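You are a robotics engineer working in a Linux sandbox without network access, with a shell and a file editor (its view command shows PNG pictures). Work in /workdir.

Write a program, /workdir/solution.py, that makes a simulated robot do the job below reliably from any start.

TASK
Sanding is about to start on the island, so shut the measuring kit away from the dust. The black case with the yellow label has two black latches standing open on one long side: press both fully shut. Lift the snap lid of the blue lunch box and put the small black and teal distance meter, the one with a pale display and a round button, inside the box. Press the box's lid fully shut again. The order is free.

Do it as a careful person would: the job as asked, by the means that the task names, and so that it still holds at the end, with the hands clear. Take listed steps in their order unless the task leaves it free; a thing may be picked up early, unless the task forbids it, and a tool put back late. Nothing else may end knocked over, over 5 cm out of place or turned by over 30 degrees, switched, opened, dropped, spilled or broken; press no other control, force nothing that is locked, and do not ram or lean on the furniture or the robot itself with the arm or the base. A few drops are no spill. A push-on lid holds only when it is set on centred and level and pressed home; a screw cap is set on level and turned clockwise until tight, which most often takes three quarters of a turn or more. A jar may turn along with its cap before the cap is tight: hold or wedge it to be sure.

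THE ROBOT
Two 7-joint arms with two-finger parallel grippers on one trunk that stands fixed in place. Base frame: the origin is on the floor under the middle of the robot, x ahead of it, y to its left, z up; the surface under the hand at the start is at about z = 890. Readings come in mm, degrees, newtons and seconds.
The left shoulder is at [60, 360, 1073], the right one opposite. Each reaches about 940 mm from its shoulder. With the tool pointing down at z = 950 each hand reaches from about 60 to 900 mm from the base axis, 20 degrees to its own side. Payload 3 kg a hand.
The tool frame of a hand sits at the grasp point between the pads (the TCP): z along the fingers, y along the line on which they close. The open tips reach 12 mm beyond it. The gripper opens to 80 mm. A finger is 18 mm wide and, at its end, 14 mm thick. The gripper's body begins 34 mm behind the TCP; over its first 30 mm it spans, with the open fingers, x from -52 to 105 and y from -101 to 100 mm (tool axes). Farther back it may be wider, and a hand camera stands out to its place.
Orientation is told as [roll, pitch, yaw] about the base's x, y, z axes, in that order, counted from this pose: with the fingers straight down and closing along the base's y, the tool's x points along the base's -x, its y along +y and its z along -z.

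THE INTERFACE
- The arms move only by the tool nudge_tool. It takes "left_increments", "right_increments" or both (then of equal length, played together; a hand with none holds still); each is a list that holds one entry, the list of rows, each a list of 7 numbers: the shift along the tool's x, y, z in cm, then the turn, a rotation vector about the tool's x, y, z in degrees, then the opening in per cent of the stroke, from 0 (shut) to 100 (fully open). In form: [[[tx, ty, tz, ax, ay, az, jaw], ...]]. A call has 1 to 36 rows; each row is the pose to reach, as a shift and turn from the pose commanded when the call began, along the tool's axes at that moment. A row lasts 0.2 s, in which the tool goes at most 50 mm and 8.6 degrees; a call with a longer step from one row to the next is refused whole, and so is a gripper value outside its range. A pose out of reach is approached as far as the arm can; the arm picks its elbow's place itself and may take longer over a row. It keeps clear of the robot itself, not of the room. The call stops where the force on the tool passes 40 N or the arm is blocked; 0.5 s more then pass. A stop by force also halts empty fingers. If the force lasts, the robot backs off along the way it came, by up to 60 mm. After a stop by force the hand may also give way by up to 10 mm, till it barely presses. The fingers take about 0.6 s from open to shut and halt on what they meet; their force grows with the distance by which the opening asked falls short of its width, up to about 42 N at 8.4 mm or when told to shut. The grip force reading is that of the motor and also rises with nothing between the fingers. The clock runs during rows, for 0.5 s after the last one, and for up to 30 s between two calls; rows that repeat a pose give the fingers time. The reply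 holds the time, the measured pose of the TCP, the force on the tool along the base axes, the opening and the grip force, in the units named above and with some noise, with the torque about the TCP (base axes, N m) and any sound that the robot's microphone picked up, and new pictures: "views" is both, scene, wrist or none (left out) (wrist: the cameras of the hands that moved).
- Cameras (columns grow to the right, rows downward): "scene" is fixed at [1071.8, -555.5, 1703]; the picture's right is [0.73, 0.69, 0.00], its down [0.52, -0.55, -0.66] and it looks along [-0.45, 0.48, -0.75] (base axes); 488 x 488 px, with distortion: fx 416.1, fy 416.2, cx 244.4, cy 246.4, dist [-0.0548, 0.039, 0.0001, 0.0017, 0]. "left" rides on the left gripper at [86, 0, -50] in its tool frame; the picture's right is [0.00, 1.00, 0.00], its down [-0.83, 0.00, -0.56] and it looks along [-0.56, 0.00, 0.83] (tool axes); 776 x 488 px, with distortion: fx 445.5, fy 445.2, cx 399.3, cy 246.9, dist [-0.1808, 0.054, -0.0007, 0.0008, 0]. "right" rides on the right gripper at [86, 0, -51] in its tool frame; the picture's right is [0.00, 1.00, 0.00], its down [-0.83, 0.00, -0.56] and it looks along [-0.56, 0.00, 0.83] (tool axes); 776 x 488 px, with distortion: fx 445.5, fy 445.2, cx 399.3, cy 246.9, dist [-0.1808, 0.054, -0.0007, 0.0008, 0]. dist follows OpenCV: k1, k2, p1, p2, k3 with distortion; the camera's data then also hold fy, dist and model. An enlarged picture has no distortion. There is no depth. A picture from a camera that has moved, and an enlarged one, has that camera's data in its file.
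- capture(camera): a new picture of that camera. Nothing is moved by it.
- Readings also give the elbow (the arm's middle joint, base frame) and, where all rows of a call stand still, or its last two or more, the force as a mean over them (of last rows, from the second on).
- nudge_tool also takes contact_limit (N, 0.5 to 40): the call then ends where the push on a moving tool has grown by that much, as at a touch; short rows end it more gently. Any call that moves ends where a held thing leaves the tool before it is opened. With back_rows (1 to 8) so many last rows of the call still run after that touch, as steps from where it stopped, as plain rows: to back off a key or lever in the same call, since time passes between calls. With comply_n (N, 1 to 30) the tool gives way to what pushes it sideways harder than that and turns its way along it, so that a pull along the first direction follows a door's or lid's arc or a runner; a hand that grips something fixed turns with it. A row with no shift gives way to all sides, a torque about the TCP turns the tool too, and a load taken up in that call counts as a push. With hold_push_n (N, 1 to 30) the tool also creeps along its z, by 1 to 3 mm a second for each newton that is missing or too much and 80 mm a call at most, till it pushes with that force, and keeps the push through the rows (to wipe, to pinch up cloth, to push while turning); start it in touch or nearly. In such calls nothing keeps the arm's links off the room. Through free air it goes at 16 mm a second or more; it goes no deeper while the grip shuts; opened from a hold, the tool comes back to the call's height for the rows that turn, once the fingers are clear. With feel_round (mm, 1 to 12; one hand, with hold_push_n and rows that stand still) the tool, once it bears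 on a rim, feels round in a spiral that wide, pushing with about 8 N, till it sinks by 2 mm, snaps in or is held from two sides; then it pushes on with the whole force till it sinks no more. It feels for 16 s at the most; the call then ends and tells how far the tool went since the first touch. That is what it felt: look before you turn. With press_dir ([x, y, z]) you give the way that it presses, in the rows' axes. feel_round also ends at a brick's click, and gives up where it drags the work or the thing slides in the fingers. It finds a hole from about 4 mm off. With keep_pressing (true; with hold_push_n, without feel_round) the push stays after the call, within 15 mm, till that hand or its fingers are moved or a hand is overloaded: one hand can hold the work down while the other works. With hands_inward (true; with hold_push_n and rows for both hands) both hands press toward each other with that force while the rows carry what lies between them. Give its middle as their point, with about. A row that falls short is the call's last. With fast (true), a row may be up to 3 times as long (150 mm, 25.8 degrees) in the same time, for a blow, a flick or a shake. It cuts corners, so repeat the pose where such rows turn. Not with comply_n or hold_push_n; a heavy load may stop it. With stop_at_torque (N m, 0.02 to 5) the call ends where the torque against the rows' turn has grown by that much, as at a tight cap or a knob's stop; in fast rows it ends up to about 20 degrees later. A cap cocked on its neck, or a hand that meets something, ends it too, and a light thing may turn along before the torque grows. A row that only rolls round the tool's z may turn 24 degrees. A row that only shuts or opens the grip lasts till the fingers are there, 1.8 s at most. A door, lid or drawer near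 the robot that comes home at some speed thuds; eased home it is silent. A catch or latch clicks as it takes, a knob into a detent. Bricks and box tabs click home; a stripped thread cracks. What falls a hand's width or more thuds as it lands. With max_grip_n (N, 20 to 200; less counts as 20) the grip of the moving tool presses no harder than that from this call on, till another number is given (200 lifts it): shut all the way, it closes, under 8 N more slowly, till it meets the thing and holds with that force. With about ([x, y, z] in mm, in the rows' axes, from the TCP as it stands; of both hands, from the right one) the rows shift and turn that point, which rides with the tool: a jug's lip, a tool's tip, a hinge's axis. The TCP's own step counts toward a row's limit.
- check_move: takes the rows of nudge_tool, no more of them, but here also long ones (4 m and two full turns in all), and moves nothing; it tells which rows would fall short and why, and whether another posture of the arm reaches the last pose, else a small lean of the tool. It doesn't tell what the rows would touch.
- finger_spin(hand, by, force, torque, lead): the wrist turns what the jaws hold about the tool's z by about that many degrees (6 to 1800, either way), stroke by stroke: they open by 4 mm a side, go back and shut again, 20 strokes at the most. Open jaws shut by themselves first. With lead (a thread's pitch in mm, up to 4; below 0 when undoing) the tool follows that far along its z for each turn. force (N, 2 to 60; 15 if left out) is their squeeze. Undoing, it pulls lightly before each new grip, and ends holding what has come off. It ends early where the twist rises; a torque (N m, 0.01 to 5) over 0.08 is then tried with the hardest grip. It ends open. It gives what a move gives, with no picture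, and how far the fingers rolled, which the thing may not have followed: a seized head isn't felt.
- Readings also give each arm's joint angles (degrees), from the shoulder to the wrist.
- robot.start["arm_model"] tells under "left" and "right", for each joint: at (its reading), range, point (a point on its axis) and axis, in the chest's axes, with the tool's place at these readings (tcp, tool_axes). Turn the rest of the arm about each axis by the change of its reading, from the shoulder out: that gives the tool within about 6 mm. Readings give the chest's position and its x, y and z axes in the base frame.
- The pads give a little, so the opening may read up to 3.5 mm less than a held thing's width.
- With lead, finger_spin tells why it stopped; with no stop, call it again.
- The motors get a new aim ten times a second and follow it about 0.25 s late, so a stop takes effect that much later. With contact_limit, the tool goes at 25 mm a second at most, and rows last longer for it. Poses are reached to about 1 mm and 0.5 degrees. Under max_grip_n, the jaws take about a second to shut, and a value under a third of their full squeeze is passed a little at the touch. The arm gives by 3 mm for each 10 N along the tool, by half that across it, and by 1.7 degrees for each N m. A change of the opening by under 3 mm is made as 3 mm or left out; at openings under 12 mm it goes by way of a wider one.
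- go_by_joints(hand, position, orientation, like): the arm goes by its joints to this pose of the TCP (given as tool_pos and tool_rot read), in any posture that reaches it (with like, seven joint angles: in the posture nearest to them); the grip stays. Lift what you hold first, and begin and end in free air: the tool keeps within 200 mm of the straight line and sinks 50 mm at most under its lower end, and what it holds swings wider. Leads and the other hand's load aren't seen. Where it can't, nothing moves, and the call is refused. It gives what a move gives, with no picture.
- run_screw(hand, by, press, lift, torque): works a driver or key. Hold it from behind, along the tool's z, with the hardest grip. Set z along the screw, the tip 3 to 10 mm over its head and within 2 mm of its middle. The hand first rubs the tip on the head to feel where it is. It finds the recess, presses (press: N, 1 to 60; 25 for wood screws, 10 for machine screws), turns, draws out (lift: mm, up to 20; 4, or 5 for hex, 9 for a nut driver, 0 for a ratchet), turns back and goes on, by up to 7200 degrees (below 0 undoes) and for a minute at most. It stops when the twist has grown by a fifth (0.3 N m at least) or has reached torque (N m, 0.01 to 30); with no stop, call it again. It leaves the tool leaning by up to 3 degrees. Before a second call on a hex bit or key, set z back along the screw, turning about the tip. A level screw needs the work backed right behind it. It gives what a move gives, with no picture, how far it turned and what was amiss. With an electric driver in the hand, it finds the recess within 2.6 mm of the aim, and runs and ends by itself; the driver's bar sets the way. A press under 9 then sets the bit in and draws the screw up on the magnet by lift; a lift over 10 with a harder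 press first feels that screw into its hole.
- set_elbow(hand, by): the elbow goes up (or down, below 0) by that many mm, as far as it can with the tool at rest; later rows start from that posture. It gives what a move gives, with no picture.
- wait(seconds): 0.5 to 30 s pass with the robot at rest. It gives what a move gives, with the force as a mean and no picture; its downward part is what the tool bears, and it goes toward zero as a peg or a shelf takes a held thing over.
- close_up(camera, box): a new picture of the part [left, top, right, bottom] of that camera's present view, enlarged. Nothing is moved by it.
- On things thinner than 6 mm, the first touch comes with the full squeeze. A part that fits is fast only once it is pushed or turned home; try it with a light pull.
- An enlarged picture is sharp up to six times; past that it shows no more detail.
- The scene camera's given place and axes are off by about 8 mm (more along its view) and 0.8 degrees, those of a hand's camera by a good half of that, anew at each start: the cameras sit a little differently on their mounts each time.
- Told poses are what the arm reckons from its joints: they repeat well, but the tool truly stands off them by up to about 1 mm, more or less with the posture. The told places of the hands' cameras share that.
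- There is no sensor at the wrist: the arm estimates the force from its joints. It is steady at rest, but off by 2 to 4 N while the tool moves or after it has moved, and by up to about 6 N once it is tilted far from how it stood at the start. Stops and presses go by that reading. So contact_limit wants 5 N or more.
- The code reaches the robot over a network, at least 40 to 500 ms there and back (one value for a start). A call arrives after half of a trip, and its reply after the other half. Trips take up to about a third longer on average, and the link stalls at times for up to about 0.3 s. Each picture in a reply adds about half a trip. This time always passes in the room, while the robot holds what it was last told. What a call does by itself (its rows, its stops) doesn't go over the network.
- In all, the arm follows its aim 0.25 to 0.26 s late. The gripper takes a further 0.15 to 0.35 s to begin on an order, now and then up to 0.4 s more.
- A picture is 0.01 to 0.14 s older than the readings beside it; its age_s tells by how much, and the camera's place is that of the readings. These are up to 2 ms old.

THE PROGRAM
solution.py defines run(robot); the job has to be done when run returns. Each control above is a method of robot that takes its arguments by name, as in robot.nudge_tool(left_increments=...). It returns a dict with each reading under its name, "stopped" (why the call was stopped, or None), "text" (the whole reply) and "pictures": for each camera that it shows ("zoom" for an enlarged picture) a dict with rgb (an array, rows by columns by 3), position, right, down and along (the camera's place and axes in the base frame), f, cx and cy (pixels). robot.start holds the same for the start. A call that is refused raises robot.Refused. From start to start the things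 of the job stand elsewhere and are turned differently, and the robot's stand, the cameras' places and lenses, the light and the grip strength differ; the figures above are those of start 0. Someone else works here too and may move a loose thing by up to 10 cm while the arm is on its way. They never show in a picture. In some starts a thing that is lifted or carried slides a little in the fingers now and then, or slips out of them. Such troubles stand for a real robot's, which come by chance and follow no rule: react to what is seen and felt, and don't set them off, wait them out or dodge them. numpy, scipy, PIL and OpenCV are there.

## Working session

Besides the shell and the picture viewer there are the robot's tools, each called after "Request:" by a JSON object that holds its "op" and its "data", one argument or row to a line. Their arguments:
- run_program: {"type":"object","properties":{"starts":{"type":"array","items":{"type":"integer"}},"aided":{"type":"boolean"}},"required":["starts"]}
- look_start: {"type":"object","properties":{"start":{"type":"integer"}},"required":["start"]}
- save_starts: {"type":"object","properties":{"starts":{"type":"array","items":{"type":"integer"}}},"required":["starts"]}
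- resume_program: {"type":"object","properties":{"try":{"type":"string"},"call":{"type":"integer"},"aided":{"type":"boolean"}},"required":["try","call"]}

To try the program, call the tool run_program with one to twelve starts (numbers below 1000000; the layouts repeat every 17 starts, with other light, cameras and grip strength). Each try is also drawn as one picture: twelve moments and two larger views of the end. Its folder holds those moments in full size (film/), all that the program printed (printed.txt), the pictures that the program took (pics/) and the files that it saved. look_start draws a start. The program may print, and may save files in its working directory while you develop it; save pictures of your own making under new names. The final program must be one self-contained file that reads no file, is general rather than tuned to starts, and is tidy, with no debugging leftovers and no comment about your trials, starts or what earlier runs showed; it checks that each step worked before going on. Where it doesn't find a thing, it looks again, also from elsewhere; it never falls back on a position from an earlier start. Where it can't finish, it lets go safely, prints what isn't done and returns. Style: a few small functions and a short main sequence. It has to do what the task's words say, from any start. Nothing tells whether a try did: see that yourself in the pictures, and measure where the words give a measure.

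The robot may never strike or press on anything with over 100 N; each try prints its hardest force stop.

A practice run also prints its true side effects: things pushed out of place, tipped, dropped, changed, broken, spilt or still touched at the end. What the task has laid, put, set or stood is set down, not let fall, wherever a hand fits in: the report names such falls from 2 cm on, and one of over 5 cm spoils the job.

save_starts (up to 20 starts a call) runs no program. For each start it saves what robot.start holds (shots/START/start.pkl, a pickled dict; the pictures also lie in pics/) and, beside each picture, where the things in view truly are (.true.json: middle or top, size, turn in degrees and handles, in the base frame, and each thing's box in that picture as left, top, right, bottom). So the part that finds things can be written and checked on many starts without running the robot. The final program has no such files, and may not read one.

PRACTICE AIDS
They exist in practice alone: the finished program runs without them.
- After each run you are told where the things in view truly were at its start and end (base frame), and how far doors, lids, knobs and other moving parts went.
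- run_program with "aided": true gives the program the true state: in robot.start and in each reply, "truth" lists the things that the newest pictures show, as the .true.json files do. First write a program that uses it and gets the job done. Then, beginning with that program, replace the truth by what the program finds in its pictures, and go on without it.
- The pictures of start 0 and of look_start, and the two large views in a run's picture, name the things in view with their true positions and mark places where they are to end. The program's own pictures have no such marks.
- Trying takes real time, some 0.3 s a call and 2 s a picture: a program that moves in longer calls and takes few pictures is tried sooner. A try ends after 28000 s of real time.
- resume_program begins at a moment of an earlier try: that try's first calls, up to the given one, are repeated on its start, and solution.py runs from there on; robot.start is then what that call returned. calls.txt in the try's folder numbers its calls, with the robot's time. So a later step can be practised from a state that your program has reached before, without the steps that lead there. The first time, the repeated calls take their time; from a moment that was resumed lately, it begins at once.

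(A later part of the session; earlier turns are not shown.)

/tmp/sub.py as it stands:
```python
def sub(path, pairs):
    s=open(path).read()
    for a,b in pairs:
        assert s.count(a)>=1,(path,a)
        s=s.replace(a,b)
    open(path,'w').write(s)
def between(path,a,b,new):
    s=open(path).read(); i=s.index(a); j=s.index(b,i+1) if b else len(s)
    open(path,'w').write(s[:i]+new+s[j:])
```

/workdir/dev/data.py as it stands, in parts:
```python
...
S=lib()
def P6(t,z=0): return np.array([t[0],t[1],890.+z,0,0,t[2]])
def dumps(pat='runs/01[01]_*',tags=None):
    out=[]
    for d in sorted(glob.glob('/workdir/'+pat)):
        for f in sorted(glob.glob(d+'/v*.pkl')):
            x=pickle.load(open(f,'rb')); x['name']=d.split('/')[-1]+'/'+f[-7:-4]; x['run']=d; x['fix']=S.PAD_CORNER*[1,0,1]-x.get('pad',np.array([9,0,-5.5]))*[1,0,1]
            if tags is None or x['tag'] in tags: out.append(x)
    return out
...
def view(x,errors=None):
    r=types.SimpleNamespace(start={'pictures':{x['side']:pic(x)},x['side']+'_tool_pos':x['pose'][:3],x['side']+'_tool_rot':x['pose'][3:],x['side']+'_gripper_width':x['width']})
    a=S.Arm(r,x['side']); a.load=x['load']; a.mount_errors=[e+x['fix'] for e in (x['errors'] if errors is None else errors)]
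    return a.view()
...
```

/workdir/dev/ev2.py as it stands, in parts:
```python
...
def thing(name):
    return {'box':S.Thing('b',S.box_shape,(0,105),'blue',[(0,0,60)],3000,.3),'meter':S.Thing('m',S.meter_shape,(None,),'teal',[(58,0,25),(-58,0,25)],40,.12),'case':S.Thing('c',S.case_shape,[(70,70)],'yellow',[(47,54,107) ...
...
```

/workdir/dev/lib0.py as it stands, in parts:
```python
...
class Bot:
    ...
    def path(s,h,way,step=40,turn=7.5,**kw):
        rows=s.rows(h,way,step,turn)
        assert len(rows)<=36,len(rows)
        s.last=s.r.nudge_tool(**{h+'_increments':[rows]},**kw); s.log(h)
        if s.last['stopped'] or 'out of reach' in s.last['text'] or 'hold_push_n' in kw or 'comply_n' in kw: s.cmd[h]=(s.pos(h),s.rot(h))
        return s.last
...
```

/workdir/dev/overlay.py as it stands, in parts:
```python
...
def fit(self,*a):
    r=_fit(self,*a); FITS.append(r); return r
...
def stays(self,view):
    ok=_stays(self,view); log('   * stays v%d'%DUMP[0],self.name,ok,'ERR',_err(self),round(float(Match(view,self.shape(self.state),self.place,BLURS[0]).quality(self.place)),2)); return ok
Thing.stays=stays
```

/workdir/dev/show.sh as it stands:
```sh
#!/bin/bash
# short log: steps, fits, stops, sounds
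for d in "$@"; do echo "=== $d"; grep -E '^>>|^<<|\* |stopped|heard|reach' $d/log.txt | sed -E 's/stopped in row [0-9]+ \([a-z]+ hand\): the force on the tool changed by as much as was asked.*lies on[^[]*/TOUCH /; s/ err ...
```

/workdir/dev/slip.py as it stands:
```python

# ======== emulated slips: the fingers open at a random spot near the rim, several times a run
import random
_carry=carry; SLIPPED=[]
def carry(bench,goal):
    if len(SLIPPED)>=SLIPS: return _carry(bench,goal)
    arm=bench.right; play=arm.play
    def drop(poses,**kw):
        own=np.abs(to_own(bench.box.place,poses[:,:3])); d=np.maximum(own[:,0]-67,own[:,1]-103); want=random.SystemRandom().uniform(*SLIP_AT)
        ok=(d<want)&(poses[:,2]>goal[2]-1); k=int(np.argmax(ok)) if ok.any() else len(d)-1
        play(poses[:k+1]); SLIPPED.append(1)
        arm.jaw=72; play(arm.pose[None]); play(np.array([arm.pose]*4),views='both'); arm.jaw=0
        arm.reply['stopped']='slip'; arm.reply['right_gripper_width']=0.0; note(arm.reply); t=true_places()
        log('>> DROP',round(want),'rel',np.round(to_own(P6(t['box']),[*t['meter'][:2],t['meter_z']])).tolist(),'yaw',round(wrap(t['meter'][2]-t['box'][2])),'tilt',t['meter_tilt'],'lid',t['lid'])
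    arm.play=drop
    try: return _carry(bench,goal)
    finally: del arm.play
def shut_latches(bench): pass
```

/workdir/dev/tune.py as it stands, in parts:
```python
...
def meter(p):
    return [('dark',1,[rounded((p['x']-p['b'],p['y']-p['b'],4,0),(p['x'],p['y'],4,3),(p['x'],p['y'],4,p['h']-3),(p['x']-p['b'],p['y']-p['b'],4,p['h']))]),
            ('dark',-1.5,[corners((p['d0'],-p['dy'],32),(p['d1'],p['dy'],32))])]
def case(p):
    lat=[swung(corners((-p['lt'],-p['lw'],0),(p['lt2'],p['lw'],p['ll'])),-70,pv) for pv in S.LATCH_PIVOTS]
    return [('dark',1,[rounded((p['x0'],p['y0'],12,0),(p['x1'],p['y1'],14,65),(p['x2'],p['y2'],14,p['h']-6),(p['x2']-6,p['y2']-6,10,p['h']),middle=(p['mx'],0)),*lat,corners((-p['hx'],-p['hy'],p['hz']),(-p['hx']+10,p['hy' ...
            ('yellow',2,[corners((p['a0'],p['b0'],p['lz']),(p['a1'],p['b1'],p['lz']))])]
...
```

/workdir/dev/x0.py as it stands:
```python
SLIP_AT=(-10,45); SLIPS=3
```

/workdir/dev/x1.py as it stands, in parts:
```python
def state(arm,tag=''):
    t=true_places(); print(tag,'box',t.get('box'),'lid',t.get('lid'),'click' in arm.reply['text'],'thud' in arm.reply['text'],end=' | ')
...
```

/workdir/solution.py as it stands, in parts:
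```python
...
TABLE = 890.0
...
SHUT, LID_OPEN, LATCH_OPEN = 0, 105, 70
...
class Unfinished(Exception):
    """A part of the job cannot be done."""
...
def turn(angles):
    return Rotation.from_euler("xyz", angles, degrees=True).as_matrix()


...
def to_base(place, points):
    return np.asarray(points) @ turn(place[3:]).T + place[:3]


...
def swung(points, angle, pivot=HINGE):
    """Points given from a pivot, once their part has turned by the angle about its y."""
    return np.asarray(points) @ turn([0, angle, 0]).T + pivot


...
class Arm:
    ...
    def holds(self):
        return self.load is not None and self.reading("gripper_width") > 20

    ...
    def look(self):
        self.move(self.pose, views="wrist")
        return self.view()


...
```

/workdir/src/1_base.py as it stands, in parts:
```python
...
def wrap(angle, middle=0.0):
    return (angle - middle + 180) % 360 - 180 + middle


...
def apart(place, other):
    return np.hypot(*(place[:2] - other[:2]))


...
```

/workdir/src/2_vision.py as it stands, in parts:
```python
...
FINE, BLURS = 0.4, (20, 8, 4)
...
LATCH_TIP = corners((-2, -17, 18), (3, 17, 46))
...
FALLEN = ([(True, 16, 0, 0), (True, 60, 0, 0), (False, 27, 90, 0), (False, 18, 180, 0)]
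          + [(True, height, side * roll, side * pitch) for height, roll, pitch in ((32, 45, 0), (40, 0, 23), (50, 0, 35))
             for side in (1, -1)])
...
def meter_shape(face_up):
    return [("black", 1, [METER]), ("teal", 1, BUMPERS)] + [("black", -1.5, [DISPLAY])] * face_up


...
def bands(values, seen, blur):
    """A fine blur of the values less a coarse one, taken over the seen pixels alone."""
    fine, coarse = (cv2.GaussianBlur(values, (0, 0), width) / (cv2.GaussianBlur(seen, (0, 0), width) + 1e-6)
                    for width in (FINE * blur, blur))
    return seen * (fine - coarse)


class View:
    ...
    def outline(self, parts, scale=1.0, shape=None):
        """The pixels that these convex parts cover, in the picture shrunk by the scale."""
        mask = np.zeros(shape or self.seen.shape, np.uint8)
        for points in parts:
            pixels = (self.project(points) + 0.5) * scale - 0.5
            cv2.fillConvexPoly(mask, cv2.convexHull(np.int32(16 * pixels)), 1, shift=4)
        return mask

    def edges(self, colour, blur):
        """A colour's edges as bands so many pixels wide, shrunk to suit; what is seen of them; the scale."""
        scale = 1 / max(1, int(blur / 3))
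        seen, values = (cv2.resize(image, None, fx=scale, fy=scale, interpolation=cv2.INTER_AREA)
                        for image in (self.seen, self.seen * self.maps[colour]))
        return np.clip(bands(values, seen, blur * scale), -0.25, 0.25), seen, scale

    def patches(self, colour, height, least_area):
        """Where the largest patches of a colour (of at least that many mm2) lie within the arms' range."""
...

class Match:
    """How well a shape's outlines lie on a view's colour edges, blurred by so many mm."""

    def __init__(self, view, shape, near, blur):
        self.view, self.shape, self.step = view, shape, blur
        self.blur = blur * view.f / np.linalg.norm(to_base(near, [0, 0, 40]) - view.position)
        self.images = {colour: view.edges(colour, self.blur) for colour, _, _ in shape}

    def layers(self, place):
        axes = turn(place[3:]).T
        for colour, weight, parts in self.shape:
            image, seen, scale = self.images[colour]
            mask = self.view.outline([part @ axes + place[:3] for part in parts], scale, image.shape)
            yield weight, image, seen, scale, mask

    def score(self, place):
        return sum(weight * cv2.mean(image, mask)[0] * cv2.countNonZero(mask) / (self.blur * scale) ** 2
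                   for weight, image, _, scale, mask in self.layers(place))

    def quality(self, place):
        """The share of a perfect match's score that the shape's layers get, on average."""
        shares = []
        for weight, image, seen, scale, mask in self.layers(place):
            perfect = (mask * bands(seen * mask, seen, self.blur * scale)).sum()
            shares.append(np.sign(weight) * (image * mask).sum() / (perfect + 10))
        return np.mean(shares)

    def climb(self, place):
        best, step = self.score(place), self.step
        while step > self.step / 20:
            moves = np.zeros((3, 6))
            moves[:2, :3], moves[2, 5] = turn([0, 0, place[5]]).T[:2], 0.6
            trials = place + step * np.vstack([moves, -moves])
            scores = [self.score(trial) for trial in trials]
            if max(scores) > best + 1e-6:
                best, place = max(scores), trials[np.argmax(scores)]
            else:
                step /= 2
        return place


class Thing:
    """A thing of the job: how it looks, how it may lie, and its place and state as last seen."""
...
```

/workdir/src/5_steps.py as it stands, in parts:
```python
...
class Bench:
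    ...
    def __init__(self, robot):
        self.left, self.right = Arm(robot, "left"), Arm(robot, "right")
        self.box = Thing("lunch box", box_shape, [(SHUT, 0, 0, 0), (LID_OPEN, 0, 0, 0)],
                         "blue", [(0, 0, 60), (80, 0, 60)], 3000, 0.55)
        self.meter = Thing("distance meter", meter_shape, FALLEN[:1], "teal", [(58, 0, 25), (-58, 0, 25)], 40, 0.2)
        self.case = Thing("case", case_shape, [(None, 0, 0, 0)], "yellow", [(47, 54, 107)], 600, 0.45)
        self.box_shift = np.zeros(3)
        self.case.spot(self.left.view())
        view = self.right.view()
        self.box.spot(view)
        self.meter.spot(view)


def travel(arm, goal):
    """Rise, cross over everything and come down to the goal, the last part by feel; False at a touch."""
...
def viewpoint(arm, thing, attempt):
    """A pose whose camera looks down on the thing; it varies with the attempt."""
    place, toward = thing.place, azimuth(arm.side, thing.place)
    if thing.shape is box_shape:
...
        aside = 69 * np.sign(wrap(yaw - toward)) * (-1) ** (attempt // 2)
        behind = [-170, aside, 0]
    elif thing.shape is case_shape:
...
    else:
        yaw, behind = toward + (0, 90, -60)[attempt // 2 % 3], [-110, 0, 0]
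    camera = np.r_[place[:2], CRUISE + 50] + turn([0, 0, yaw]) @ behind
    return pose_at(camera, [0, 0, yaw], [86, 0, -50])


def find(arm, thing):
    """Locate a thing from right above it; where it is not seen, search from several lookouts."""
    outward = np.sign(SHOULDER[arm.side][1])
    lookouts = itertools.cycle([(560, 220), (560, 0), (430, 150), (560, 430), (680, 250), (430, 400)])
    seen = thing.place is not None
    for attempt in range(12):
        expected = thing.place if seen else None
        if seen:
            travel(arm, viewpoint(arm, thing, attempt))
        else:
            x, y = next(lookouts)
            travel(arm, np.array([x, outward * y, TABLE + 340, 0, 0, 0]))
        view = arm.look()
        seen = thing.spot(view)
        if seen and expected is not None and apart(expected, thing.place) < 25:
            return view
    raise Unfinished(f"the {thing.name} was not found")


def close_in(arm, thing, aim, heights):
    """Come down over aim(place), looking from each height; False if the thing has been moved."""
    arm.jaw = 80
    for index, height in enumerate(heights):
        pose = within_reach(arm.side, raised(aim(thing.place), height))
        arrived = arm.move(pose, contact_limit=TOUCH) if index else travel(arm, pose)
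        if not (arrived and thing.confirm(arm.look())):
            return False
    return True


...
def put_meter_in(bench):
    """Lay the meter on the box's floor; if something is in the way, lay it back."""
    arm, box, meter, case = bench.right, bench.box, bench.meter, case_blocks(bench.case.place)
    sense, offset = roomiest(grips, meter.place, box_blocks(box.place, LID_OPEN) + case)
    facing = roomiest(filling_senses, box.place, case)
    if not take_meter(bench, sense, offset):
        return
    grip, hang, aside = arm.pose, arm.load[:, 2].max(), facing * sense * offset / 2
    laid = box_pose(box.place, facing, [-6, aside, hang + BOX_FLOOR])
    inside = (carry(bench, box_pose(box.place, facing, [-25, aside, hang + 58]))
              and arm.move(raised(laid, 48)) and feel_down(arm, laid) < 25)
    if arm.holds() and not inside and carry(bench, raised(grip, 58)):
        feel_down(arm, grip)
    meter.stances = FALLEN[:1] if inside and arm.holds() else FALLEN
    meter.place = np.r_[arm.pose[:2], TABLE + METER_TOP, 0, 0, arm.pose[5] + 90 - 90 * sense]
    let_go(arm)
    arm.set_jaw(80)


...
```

```bash
cd /workdir && for s in 3 7 12; do W=200 dev/show.sh runs/026_start$s | sed -n '/DROP/,$p' | grep -v "box True" | sed -E 's/, 0\.0, 0\.0,/,/' | head -36; done
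```

```text
>> DROP 37 rel [-124.0, 59.0, 16.0] yaw -97 tilt 0 lid 105.0
   * spot v13 meter True [674.4, -270.2, 922.0, 45.0, 0.0, 265.7] True ERR [-0.9, 12.5, 9.7] [(14.4, 0.29, '32/45/0'), (14.4, 0.28, '32/45/0'), (14.3, 0.28, '32/45/0'), (14.2, 0.28, '16/0/0')]
   * spot v14 meter True [674.0, -270.3, 922.0, 45.0, 0.0, 265.2] True ERR [-0.6, 12.2, 9.2] [(14.8, 0.3, '32/45/0'), (14.8, 0.3, '32/45/0'), (14.7, 0.3, '32/45/0'), (14.5, 0.28, '32/-45/0')]
>> slide ['meter', [-30.0, 15.0, 0.0]]
   * confirm v15 meter False [674.0, -270.3, 922.0, 45.0, 0.0, 265.2] True ERR [-0.6, 12.2, 9.2] [(8.2, 0.23, '32/45/0')]
<< close_in False
   * spot v17 meter True [674.8, -270.0, 922.0, 45.0, 0.0, 263.7] True ERR [-1.1, 12.9, 7.7] [(14.6, 0.3, '32/45/0'), (14.6, 0.3, '32/45/0'), (14.6, 0.3, '32/45/0'), (14.5, 0.28, '32/-45/0')]
>> slide ['meter', [-30.0, 15.0, 0.0]]
   * confirm v18 meter False [674.8, -270.0, 922.0, 45.0, 0.0, 263.7] True ERR [-1.1, 12.9, 7.7] [(8.6, 0.24, '32/45/0')]
<< close_in False
   * spot v20 meter True [674.5, -270.0, 922.0, 45.0, 0.0, 264.0] True ERR [-1.1, 12.6, 8.0] [(14.6, 0.3, '32/45/0'), (14.6, 0.3, '32/45/0'), (14.6, 0.3, '32/45/0'), (14.0, 0.27, '32/-45/0')]
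>> slide ['meter', [-30.0, 15.0, 0.0]]
   * confirm v21 meter False [674.5, -270.0, 922.0, 45.0, 0.0, 264.0] True ERR [-1.1, 12.6, 8.0] [(8.0, 0.22, '32/45/0')]
<< close_in False
   * spot v23 meter True [675.4, -270.8, 922.0, 45.0, 0.0, 262.5] True ERR [-0.5, 13.7, 6.5] [(14.7, 0.3, '32/45/0'), (14.6, 0.3, '32/45/0'), (14.5, 0.29, '32/45/0'), (14.4, 0.28, '32/-45/0')]
>> slide ['meter', [-30.0, 15.0, 0.0]]
   * confirm v24 meter False [675.4, -270.8, 922.0, 45.0, 0.0, 262.5] True ERR [-0.5, 13.7, 6.5] [(8.6, 0.24, '32/45/0')]
<< close_in False
   * spot v26 meter True [674.7, -270.7, 922.0, 45.0, 0.0, 264.2] True ERR [-0.4, 13.0, 8.1] [(14.8, 0.3, '32/45/0'), (14.8, 0.3, '32/45/0'), (14.7, 0.3, '32/45/0'), (14.6, 0.28, '32/-45/0')]
>> slide ['meter', [-30.0, 15.0, 0.0]]
   * confirm v27 meter False [674.7, -270.7, 922.0, 45.0, 0.0, 264.2] True ERR [-0.4, 13.0, 8.1] [(8.6, 0.24, '32/45/0')]
<< close_in False
   * spot v29 meter True [675.1, -271.0, 922.0, 45.0, 0.0, 262.4] True ERR [-0.2, 13.5, 6.4] [(14.5, 0.29, '32/45/0'), (14.5, 0.29, '32/45/0'), (14.4, 0.29, '32/45/0'), (14.1, 0.27, '32/-45/0')]
>> slide ['meter', [-30.0, 15.0, 0.0]]
   * confirm v30 meter False [675.1, -271.0, 922.0, 45.0, 0.0, 262.4] True ERR [-0.2, 13.5, 6.4] [(8.6, 0.24, '32/45/0')]
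<< close_in False
   * spot v32 meter True [674.4, -270.3, 922.0, 45.0, 0.0, 265.4] True ERR [-0.8, 12.6, 9.4] [(14.5, 0.29, '32/45/0'), (14.5, 0.29, '32/45/0'), (14.4, 0.29, '32/45/0'), (14.2, 0.28, '32/-45/0')]
>> slide ['meter', [-30.0, 30.0, 0.0]]
   * confirm v33 meter False [674.4, -270.3, 922.0, 45.0, 0.0, 265.4] True ERR [-0.8, 12.6, 9.4] [(8.4, 0.23, '32/45/0')]
<< close_in False
   * spot v35 meter True [675.2, -270.2, 922.0, -45.0, 0.0, 442.6] True ERR [-1.1, 13.4, -173.3] [(14.7, 0.28, '32/-45/0'), (14.6, 0.3, '32/45/0'), (14.6, 0.3, '32/45/0'), (14.6, 0.3, '32/45/0')]
>> slide ['meter', [-30.0, 15.0, 0.0]]
   * confirm v36 meter False [675.2, -270.2, 922.0, -45.0, 0.0, 442.6] True ERR [-1.1, 13.4, -173.3] [(7.6, 0.18, '32/-45/0')]
<< close_in False
   * spot v38 meter True [674.4, -270.5, 922.0, 45.0, 0.0, 264.5] True ERR [-0.6, 12.6, 8.5] [(14.6, 0.3, '32/45/0'), (14.6, 0.3, '32/45/0'), (14.6, 0.29, '32/45/0'), (14.1, 0.27, '32/-45/0')]
>> slide ['meter', [-30.0, 15.0, 0.0]]
>> DROP 19 rel [-30.0, 130.0, 47.0] yaw -43 tilt 31 lid 105.0
   * spot v13 meter True [626.7, -217.7, 930.0, 0.0, -23.0, 13.2] True ERR [1.1, 1.0, -3.8] [(22.0, 0.42, '40/0/-23'), (21.9, 0.42, '40/0/-23'), (18.4, 0.35, '16/0/0'), (18.4, 0.36, '50/0/-35')]
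   * spot v14 meter True [626.9, -216.8, 930.0, 0.0, -23.0, 14.0] True ERR [1.5, 1.9, -3.1] [(24.4, 0.48, '40/0/-23'), (24.4, 0.48, '40/0/-23'), (24.1, 0.47, '40/0/-23'), (20.9, 0.4, '16/0/0')]
>> put_meter_in []
   * confirm v15 meter True [628.5, -215.8, 930.0, 0.0, -23.0, 15.6] True ERR [3.3, 2.3, -1.4] [(17.2, 0.34, '40/0/-23')]
   * confirm v16 meter True [633.5, -214.8, 930.0, 0.0, -23.0, 13.8] True ERR [8.4, 1.8, -3.2] [(11.6, 0.25, '40/0/-23')]
>> DROP 13 rel [-12.0, 41.0, 40.0] yaw -78 tilt 20 lid 105.0
   * spot v18 meter True [684.5, -260.9, 950.0, 148.2] True ERR [-41.8, -6.1, 173.2] [(13.7, 0.26, '60/0/0'), (13.5, 0.26, '40/0/23'), (13.3, 0.28, '60/0/0'), (13.0, 0.25, '40/0/23')]
   * spot v19 meter True [676.9, -265.6, 922.0, -45.0, 0.0, 240.3] True ERR [-46.7, -13.6, -94.7] [(15.7, 0.28, '32/-45/0'), (13.6, 0.27, '50/0/35'), (12.6, 0.22, '32/-45/0'), (12.5, 0.24, '50/0/35')]
>> put_meter_in []
   * confirm v20 meter False [676.9, -265.6, 922.0, -45.0, 0.0, 240.3] True ERR [-46.7, -13.6, -94.7] [(7.7, 0.15, '32/-45/0')]
<< close_in False
   * spot v22 meter True [675.7, -266.5, 922.0, -45.0, 0.0, 239.7] True ERR [-47.4, -15.0, -95.3] [(15.7, 0.3, '32/-45/0'), (15.2, 0.29, '32/-45/0'), (15.2, 0.28, '16/0/0'), (15.0, 0.27, '40/0/23')]
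>> put_meter_in []
   * confirm v23 meter False [675.7, -266.5, 922.0, -45.0, 0.0, 239.7] True ERR [-47.4, -15.0, -95.3] [(8.1, 0.18, '32/-45/0')]
<< close_in False
   * spot v25 meter True [676.0, -265.2, 922.0, -45.0, 0.0, 239.2] True ERR [-47.7, -13.6, -95.8] [(14.8, 0.28, '32/-45/0'), (14.8, 0.28, '32/-45/0'), (14.7, 0.27, '16/0/0'), (14.6, 0.27, '40/0/23')]
>> put_meter_in []
   * confirm v26 meter False [676.0, -265.2, 922.0, -45.0, 0.0, 239.2] True ERR [-47.7, -13.6, -95.8] [(7.8, 0.16, '32/-45/0')]
<< close_in False
   * spot v28 meter True [676.4, -267.1, 922.0, -45.0, 0.0, 242.1] True ERR [-46.5, -15.2, -92.9] [(15.5, 0.3, '32/-45/0'), (15.5, 0.28, '40/0/23'), (15.0, 0.29, '32/-45/0'), (14.8, 0.26, '60/0/0')]
>> put_meter_in []
   * confirm v29 meter False [676.4, -267.1, 922.0, -45.0, 0.0, 242.1] True ERR [-46.5, -15.2, -92.9] [(8.3, 0.18, '32/-45/0')]
<< close_in False
   * spot v31 meter True [675.9, -265.7, 922.0, -45.0, 0.0, 239.1] True ERR [-47.6, -14.1, -95.9] [(15.9, 0.3, '32/-45/0'), (15.2, 0.29, '32/-45/0'), (14.7, 0.28, '16/0/0'), (14.7, 0.27, '40/0/23')]
>> put_meter_in []
   * confirm v32 meter False [675.9, -265.7, 922.0, -45.0, 0.0, 239.1] True ERR [-47.6, -14.1, -95.9] [(7.9, 0.16, '32/-45/0')]
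<< close_in False
   * spot v34 meter True [689.0, -271.1, 930.0, 0.0, 23.0, 237.7] True ERR [-33.4, -13.5, -97.3] [(16.1, 0.3, '40/0/23'), (15.5, 0.3, '32/-45/0'), (15.2, 0.28, '16/0/0'), (14.5, 0.27, '32/-45/0')]
>> put_meter_in []
   * confirm v35 meter False [689.0, -271.1, 930.0, 0.0, 23.0, 237.7] True ERR [-33.4, -13.5, -97.3] [(3.5, 0.08, '40/0/23')]
<< close_in False
   * spot v37 meter True [675.4, -267.6, 922.0, -45.0, 0.0, 244.6] True ERR [-47.2, -16.0, -90.4] [(14.8, 0.27, '32/-45/0'), (14.4, 0.27, '16/0/0'), (13.9, 0.27, '32/-45/0'), (13.4, 0.26, '32/45/0')]
>> put_meter_in []
   * confirm v38 meter False [675.4, -267.6, 922.0, -45.0, 0.0, 244.6] True ERR [-47.2, -16.0, -90.4] [(7.7, 0.15, '32/-45/0')]
<< close_in False
>> DROP 42 rel [-129.0, -12.0, 27.0] yaw -100 tilt 90 lid 105.0
   * spot v13 meter True [675.9, -187.3, 917.0, 90.0, 0.0, 26.0] False ERR [-7.0, -0.6, 179.0] [(15.0, 0.4, '27/90/0'), (14.9, 0.4, '27/90/0'), (13.1, 0.23, '16/0/0'), (12.6, 0.23, '40/0/-23')]
   * spot v14 meter True [691.9, -216.1, 906.0, 33.6] True ERR [-8.1, 32.3, -173.4] [(12.8, 0.23, '16/0/0'), (12.7, 0.26, '50/0/-35'), (12.5, 0.23, '32/-45/0'), (12.5, 0.23, '32/-45/0')]
   * spot v15 meter True [670.1, -191.9, 917.0, 90.0, 0.0, 206.7] False ERR [0.3, 0.8, -0.3] [(25.3, 0.6, '27/90/0'), (25.2, 0.6, '27/90/0'), (25.1, 0.6, '27/90/0'), (18.5, 0.29, '32/45/0')]
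   * spot v16 meter True [669.8, -192.4, 917.0, 90.0, 0.0, 206.7] False ERR [0.8, 1.1, -0.3] [(23.4, 0.56, '27/90/0'), (23.4, 0.56, '27/90/0'), (21.3, 0.54, '27/90/0'), (17.1, 0.27, '32/45/0')]
>> put_meter_in []
   * confirm v17 meter True [670.7, -191.4, 917.0, 90.0, 0.0, 205.6] False ERR [-0.4, 0.6, -1.4] [(13.7, 0.35, '27/90/0')]
   * confirm v18 meter False [670.7, -191.4, 917.0, 90.0, 0.0, 205.6] False ERR [89.5, 41.1, -3.4] [(5.5, 0.28, '27/90/0')]
<< close_in False
   * spot v20 meter True [730.1, -111.8, 917.0, 90.0, 0.0, 28.2] False ERR [-1.0, 0.4, 179.2] [(15.7, 0.42, '27/90/0'), (15.5, 0.41, '27/90/0'), (11.6, 0.24, '50/0/35'), (11.2, 0.22, '50/0/-35')]
   * spot v21 meter True [733.8, -100.8, 908.0, 180.0, 0.0, 208.9] False ERR [-9.6, -7.5, -0.1] [(13.8, 0.29, '18/180/0'), (13.8, 0.29, '18/180/0'), (13.7, 0.29, '18/180/0'), (13.2, 0.25, '32/45/0')]
>> put_meter_in []
   * confirm v22 meter True [735.9, -102.2, 908.0, 180.0, 0.0, 208.9] False ERR [-10.8, -5.2, -0.1] [(12.8, 0.25, '18/180/0')]
   * confirm v23 meter False [735.9, -102.2, 908.0, 180.0, 0.0, 208.9] False ERR [-10.8, -5.2, -0.1] [(13.9, 0.31, '18/180/0')]
<< close_in False
   * spot v25 meter True [732.4, -102.2, 908.0, 180.0, 0.0, 209.0] False ERR [-7.7, -6.9, -0.0] [(14.9, 0.31, '18/180/0'), (14.9, 0.31, '18/180/0'), (14.8, 0.31, '18/180/0'), (14.2, 0.27, '32/-45/0')]
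>> put_meter_in []
   * confirm v26 meter True [737.3, -100.7, 908.0, 180.0, 0.0, 209.1] False ERR [-12.7, -5.9, 0.1] [(12.8, 0.25, '18/180/0')]
   * confirm v27 meter True [735.5, -106.8, 908.0, 180.0, 0.0, 209.1] False ERR [-8.2, -1.4, 0.1] [(16.7, 0.3, '18/180/0')]
>> DROP 43 rel [-99.0, 42.0, 27.0] yaw -94 tilt 90 lid 105.0
   * spot v29 meter True [693.4, -206.1, 930.0, 0.0, 23.0, 222.3] True ERR [44.1, -1.1, 9.3] [(18.5, 0.38, '40/0/23'), (18.3, 0.33, '16/0/0'), (18.3, 0.33, '16/0/0'), (17.7, 0.36, '16/0/0')]
   * spot v30 meter True [698.3, -210.7, 906.0, 214.8] True ERR [42.5, 5.4, 1.8] [(17.6, 0.35, '16/0/0'), (17.6, 0.35, '16/0/0'), (17.6, 0.34, '40/0/23'), (17.5, 0.34, '40/0/23')]
>> slide ['meter', [-45.0, 30.0, 0.0]]
   * confirm v31 meter False [698.3, -210.7, 906.0, 214.8] True ERR [42.5, 5.4, 1.8] [(11.5, 0.28, '16/0/0')]
<< close_in False
   * spot v33 meter True [697.8, -210.0, 906.0, 215.4] True ERR [42.6, 4.6, 2.4] [(17.6, 0.34, '16/0/0'), (17.5, 0.34, '16/0/0'), (17.4, 0.34, '40/0/23'), (17.4, 0.34, '40/0/23')]
>> slide ['meter', [-45.0, 30.0, 0.0]]
   * confirm v34 meter False [697.8, -210.0, 906.0, 215.4] True ERR [42.6, 4.6, 2.4] [(12.1, 0.31, '16/0/0')]
<< close_in False
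   * spot v36 meter True [698.4, -210.0, 906.0, 215.7] True ERR [42.1, 4.9, 2.7] [(17.7, 0.34, '16/0/0'), (17.7, 0.34, '16/0/0'), (17.5, 0.34, '40/0/23'), (17.5, 0.34, '40/0/23')]
>> slide ['meter', [-45.0, 30.0, 0.0]]
   * confirm v37 meter False [698.4, -210.0, 906.0, 215.7] True ERR [42.1, 4.9, 2.7] [(11.7, 0.31, '16/0/0')]
<< close_in False
   * spot v39 meter True [699.1, -210.2, 906.0, 215.6] True ERR [41.6, 5.5, 2.5] [(17.4, 0.34, '16/0/0'), (17.4, 0.34, '40/0/23'), (17.3, 0.34, '16/0/0'), (17.3, 0.34, '40/0/23')]
>> slide ['meter', [-45.0, 30.0, 0.0]]
   * confirm v40 meter False [699.1, -210.2, 906.0, 215.6] True ERR [41.6, 5.5, 2.5] [(11.9, 0.3, '16/0/0')]
```

```bash
cd /workdir/dev && cat > d4.py <<'EOF'
from data import *
from multiprocessing import Pool
cv2.setNumThreads(1)
def one(x):
    t=x['truth']
    if 'meter' not in t or t.get('meter_tilt',0)>5 or abs(t.get('meter_z',906)-906)>3: return None
    p=P6(t['meter'],16)
    if S.apart(p,x['pose'])>60: return None
    v=view(x); rng=np.random.default_rng(1); out=[]
    for blur in(20,8):
        M=S.Match(v,S.meter_shape(True),p,blur); row=[]
        for r in(0,5,10,20,30,50,80):
            q=[M.quality(p+[r*np.cos(a),r*np.sin(a),0,0,0,rng.uniform(-1,1)*min(10,r/2)]) for a in np.arange(8)*np.pi/4]
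            row.append((min(q),max(q)))
        out.append(row)
    T=S.Thing('m',S.meter_shape,None,0,0,0,0); f=T.fit(v,True,[p])
    return x['name'],x['tag'],round(x['pose'][2]-890),np.array(out),S.apart(f[2],p),S.wrap(f[2][5]-p[5]),f[1]
D=[x for x in dumps('runs/02[0-6]_*') if x['tag'] in('put_meter_in/close_in','slide/close_in')]
R=[r for r in Pool(2).map(one,D) if r]
A=np.array([r[3] for r in R]); print(len(R))
for b in(0,1):
    print('blur',b,'min',np.percentile(A[:,b,:,0],[0,10,50],axis=0).round(2),'max',np.percentile(A[:,b,:,1],[50,90,100],axis=0).round(2),sep='\n')
for r in sorted(R,key=lambda r:-r[4])[:16]: print(r[:3],np.round(r[4:],2))
EOF
OMP_NUM_THREADS=1 python d4.py
```

```text
132
blur
0
min
[[ 0.08  0.06  0.   -0.06 -0.08 -0.1  -0.16]
 [ 0.16  0.13  0.07 -0.03 -0.07 -0.09 -0.12]
 [ 0.19  0.16  0.1   0.01 -0.03 -0.05 -0.07]]
max
[[0.19 0.2  0.18 0.11 0.06 0.05 0.04]
 [0.23 0.24 0.23 0.16 0.11 0.08 0.07]
 [0.26 0.26 0.25 0.21 0.15 0.1  0.13]]
blur
1
min
[[ 0.19  0.08 -0.1  -0.16 -0.2  -0.17 -0.17]
 [ 0.3   0.16 -0.04 -0.14 -0.17 -0.15 -0.12]
 [ 0.37  0.23  0.04 -0.08 -0.11 -0.1  -0.09]]
max
[[0.37 0.34 0.22 0.11 0.05 0.1  0.06]
 [0.41 0.39 0.29 0.19 0.11 0.13 0.1 ]
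 [0.46 0.43 0.35 0.23 0.18 0.18 0.18]]
('025_start7/018', 'slide/close_in', 92) [ 6.77 -1.95  0.21]
('025_start7/015', 'slide/close_in', 91) [ 6.19 -1.2   0.2 ]
('020_start4/006', 'slide/close_in', 154) [4.99 0.3  0.42]
('025_start7/021', 'slide/close_in', 92) [4.73 7.65 0.26]
('026_start3/036', 'slide/close_in', 108) [4.58 6.   0.26]
('026_start3/042', 'slide/close_in', 108) [4.22 5.7  0.33]
('026_start3/018', 'slide/close_in', 108) [4.03 4.8  0.35]
('026_start3/027', 'slide/close_in', 108) [3.97 3.6  0.35]
('026_start3/024', 'slide/close_in', 108) [3.96 3.75 0.34]
('023_start16/011', 'put_meter_in/close_in', 62) [ 3.93 -0.6   0.45]
('026_start3/030', 'slide/close_in', 108) [3.75 5.1  0.33]
('026_start3/039', 'slide/close_in', 108) [3.71 4.8  0.33]
('026_start3/033', 'slide/close_in', 108) [3.67 3.75 0.34]
('020_start4/007', 'slide/close_in', 94) [ 3.4  -0.75  0.45]
('022_start15/018', 'put_meter_in/close_in', 62) [3.32 5.7  0.38]
('021_start6/021', 'put_meter_in/close_in', 62) [ 3.19 -0.3   0.41]
```

```bash
cd /workdir && cat > /tmp/ed5.py <<'EOF'
import sys; sys.path.insert(0,'/tmp')
from sub import *
between('src/2_vision.py','class Match:',None,'''class Match:
    """How well a shape's outlines lie on the colour edges of some views, blurred by so many mm."""

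    def __init__(self, views, shape, near, blur):
        self.step, self.layers = blur, []
        for view in views:
            width = blur * view.f / np.linalg.norm(to_base(near, [0, 0, 40]) - view.position)
            images = {colour: view.edges(colour, width) for colour, _, _ in shape}
            self.layers += [(view, width, weight, parts, *images[colour]) for colour, weight, parts in shape]

    def masks(self, place):
        axes = turn(place[3:]).T
        for view, width, weight, parts, image, seen, scale in self.layers:
            mask = view.outline([part @ axes + place[:3] for part in parts], scale, image.shape)
            yield mask, weight, image, seen, width * scale

    def score(self, place):
        return sum(weight * cv2.mean(image, mask)[0] * cv2.countNonZero(mask) / width ** 2
                   for mask, weight, image, _, width in self.masks(place))

    def quality(self, place):
        """The share of a perfect match's score that the shape's layers get, on average."""
        return np.mean([np.sign(weight) * (image * mask).sum() / ((mask * bands(seen * mask, seen, width)).sum() + 10)
                        for mask, weight, image, seen, width in self.masks(place)])

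    def climb(self, place):
        best, step = self.score(place), self.step
        while step > self.step / 20:
            moves = np.zeros((3, 6))
            moves[:2, :3], moves[2, 5] = turn([0, 0, place[5]]).T[:2], 0.6
            trials = place + step * np.vstack([moves, -moves])
            scores = [self.score(trial) for trial in trials]
            if max(scores) > best + 1e-6:
                best, place = max(scores), trials[np.argmax(scores)]
            else:
                step /= 2
        return place


class Thing:
    """A thing of the job: how it looks, how it may lie, and its place and state as last seen."""

    def __init__(self, name, shape, stances, colour, marks, least_area, least_quality):
        self.name, self.shape, self.stances = name, shape, stances
        self.colour, self.marks, self.least_area, self.least_quality = colour, marks, least_area, least_quality
        self.place, self.state, self.views_needed = None, None, 1

    def fit(self, views, state, places):
        """From these guesses: the best match's score, its quality, its place and the state."""
        for blur, keep in zip(BLURS, (8, 4, 2)):
            match = Match(views, self.shape(state), places[0], blur)
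            places = sorted(map(match.climb, sorted(places, key=match.score)[-keep:]), key=match.score, reverse=True)
        return match.score(places[0]), match.quality(places[0]), places[0], state

    def guesses(self, view):
        """Groups of (x, y, yaw): the thing's marks set on each patch of its colour, and its last place."""
        groups = [[(*(point - turn([0, 0, yaw]) @ mark)[:2], yaw) for mark in self.marks for yaw in range(0, 360, 15)]
                  for point in view.patches(self.colour, self.marks[0][2], self.least_area)]
        return groups if self.place is None else groups + [[(*self.place[:2], self.place[5] + yaw) for yaw in (0, 180)]]

    def spot(self, views):
        """Search the views for the thing; False if it isn't there."""
        fits = [self.fit(views, state, [np.array([x, y, TABLE + height, roll, pitch, yaw]) for x, y, yaw in group])
                for group in self.guesses(views[-1]) for state, height, roll, pitch in self.stances]
        fits = [fit for fit in fits if fit[1] > self.least_quality]
        if fits:
            _, _, self.place, self.state = max(fits, key=lambda fit: fit[0])
        return bool(fits)

    def confirm(self, view):
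        """Refine the place from a closer view; False if the thing is not there, which calls for more views."""
        _, quality, place, _ = self.fit([view], self.state, [self.place])
        if quality < 0.75 * self.least_quality or apart(place, self.place) > 15 or abs(place[5] - self.place[5]) > 10:
            self.views_needed = 3
            return False
        self.place = place
        return True

    def stays(self, view):
        """Whether a view that shows only an edge or two of the thing agrees with its place."""
        return Match([view], self.shape(self.state), self.place, BLURS[0]).quality(self.place) > 0.3


def latch_share(view, case, pivot):
    """How clearly the dark flap of an open latch stands out against the island."""
    return Match([view], [("black", 1, [swung(LATCH_TIP, -LATCH_OPEN, pivot)])], case, 8).quality(case)

''')
F='src/5_steps.py'
sub(F,[('''        self.case.spot(self.left.view())
        view = self.right.view()
        self.box.spot(view)
        self.meter.spot(view)
''','''        for thing, arm in ((self.case, self.left), (self.box, self.right), (self.meter, self.right)):
            thing.spot([arm.view()])
'''),
('(-1) ** (attempt // 2)','(-1) ** attempt'),
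('(0, 90, -60)[attempt // 2 % 3]','(0, 90, -60)[attempt % 3]'),
('''    meter.stances = FALLEN[:1] if inside and arm.holds() else FALLEN
''','''    meter.stances, meter.views_needed = (FALLEN[:1], 1) if inside and arm.holds() else (FALLEN, 3)
''')])
between(F,'    seen = thing.place is not None\n','def close_in(','''    views, seen = [], thing.place is not None
    for attempt in range(14):
        expected = thing.place if seen else None
        if seen:
            travel(arm, viewpoint(arm, thing, attempt))
        else:
            x, y = next(lookouts)
            travel(arm, np.array([x, outward * y, TABLE + 340, 0, 0, 0]))
        views = (views * seen + [arm.look()])[-thing.views_needed:]
        seen = thing.spot(views)
        if seen and expected is not None and apart(expected, thing.place) < 25 and len(views) == thing.views_needed:
            return views[-1]
    raise Unfinished(f"the {thing.name} was not found")


''')
sub('dev/overlay.py',[('Match(view,self.shape','Match([view],self.shape')])
EOF
python /tmp/ed5.py && dev/build.sh dev/overlay.py dev/x0.py dev/slip.py; sed -n '/^def viewpoint/,/^def close_in/p' solution.py
```

```text
987 solution.py
def viewpoint(arm, thing, attempt):
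    """A pose whose camera looks down on the thing; it varies with the attempt."""
    place, toward = thing.place, azimuth(arm.side, thing.place)
    if thing.shape is box_shape:
        yaw = wrap(2 * place[5] + 180, 2 * toward + 40) / 2
        aside = 69 * np.sign(wrap(yaw - toward)) * (-1) ** attempt
        behind = [-170, aside, 0]
    elif thing.shape is case_shape:
        yaw, behind = wrap(place[5], MID_YAW[arm.side]), [-100, 40 * (0, 1, -1)[attempt % 3], 0]
    else:
        yaw, behind = toward + (0, 90, -60)[attempt % 3], [-110, 0, 0]
    camera = np.r_[place[:2], CRUISE + 50] + turn([0, 0, yaw]) @ behind
    return pose_at(camera, [0, 0, yaw], [86, 0, -50])


def find(arm, thing):
    """Locate a thing from right above it; where it is not seen, search from several lookouts."""
    outward = np.sign(SHOULDER[arm.side][1])
    lookouts = itertools.cycle([(560, 220), (560, 0), (430, 150), (560, 430), (680, 250), (430, 400)])
    views, seen = [], thing.place is not None
    for attempt in range(14):
        expected = thing.place if seen else None
        if seen:
            travel(arm, viewpoint(arm, thing, attempt))
        else:
            x, y = next(lookouts)
            travel(arm, np.array([x, outward * y, TABLE + 340, 0, 0, 0]))
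        views = (views * seen + [arm.look()])[-thing.views_needed:]
        seen = thing.spot(views)
        if seen and expected is not None and apart(expected, thing.place) < 25 and len(views) == thing.views_needed:
            return views[-1]
    raise Unfinished(f"the {thing.name} was not found")


def close_in(arm, thing, aim, heights):
```

```bash
cd /workdir && cat > /tmp/ed6.py <<'EOF'
import sys; sys.path.insert(0,'/tmp')
from sub import *
F='src/5_steps.py'
sub(F,[('(-1) ** attempt','(-1) ** (attempt // 2)'),
('''0, 0, 0]))
        views = (views * seen + [arm.look()])[-thing.views_needed:]''','''0, 0, 0]))
            views = []
        views = [*views, arm.look()][-thing.views_needed:]''')])
EOF
python /tmp/ed6.py && dev/build.sh dev/overlay.py dev/x0.py dev/slip.py
```

```text
988 solution.py
```

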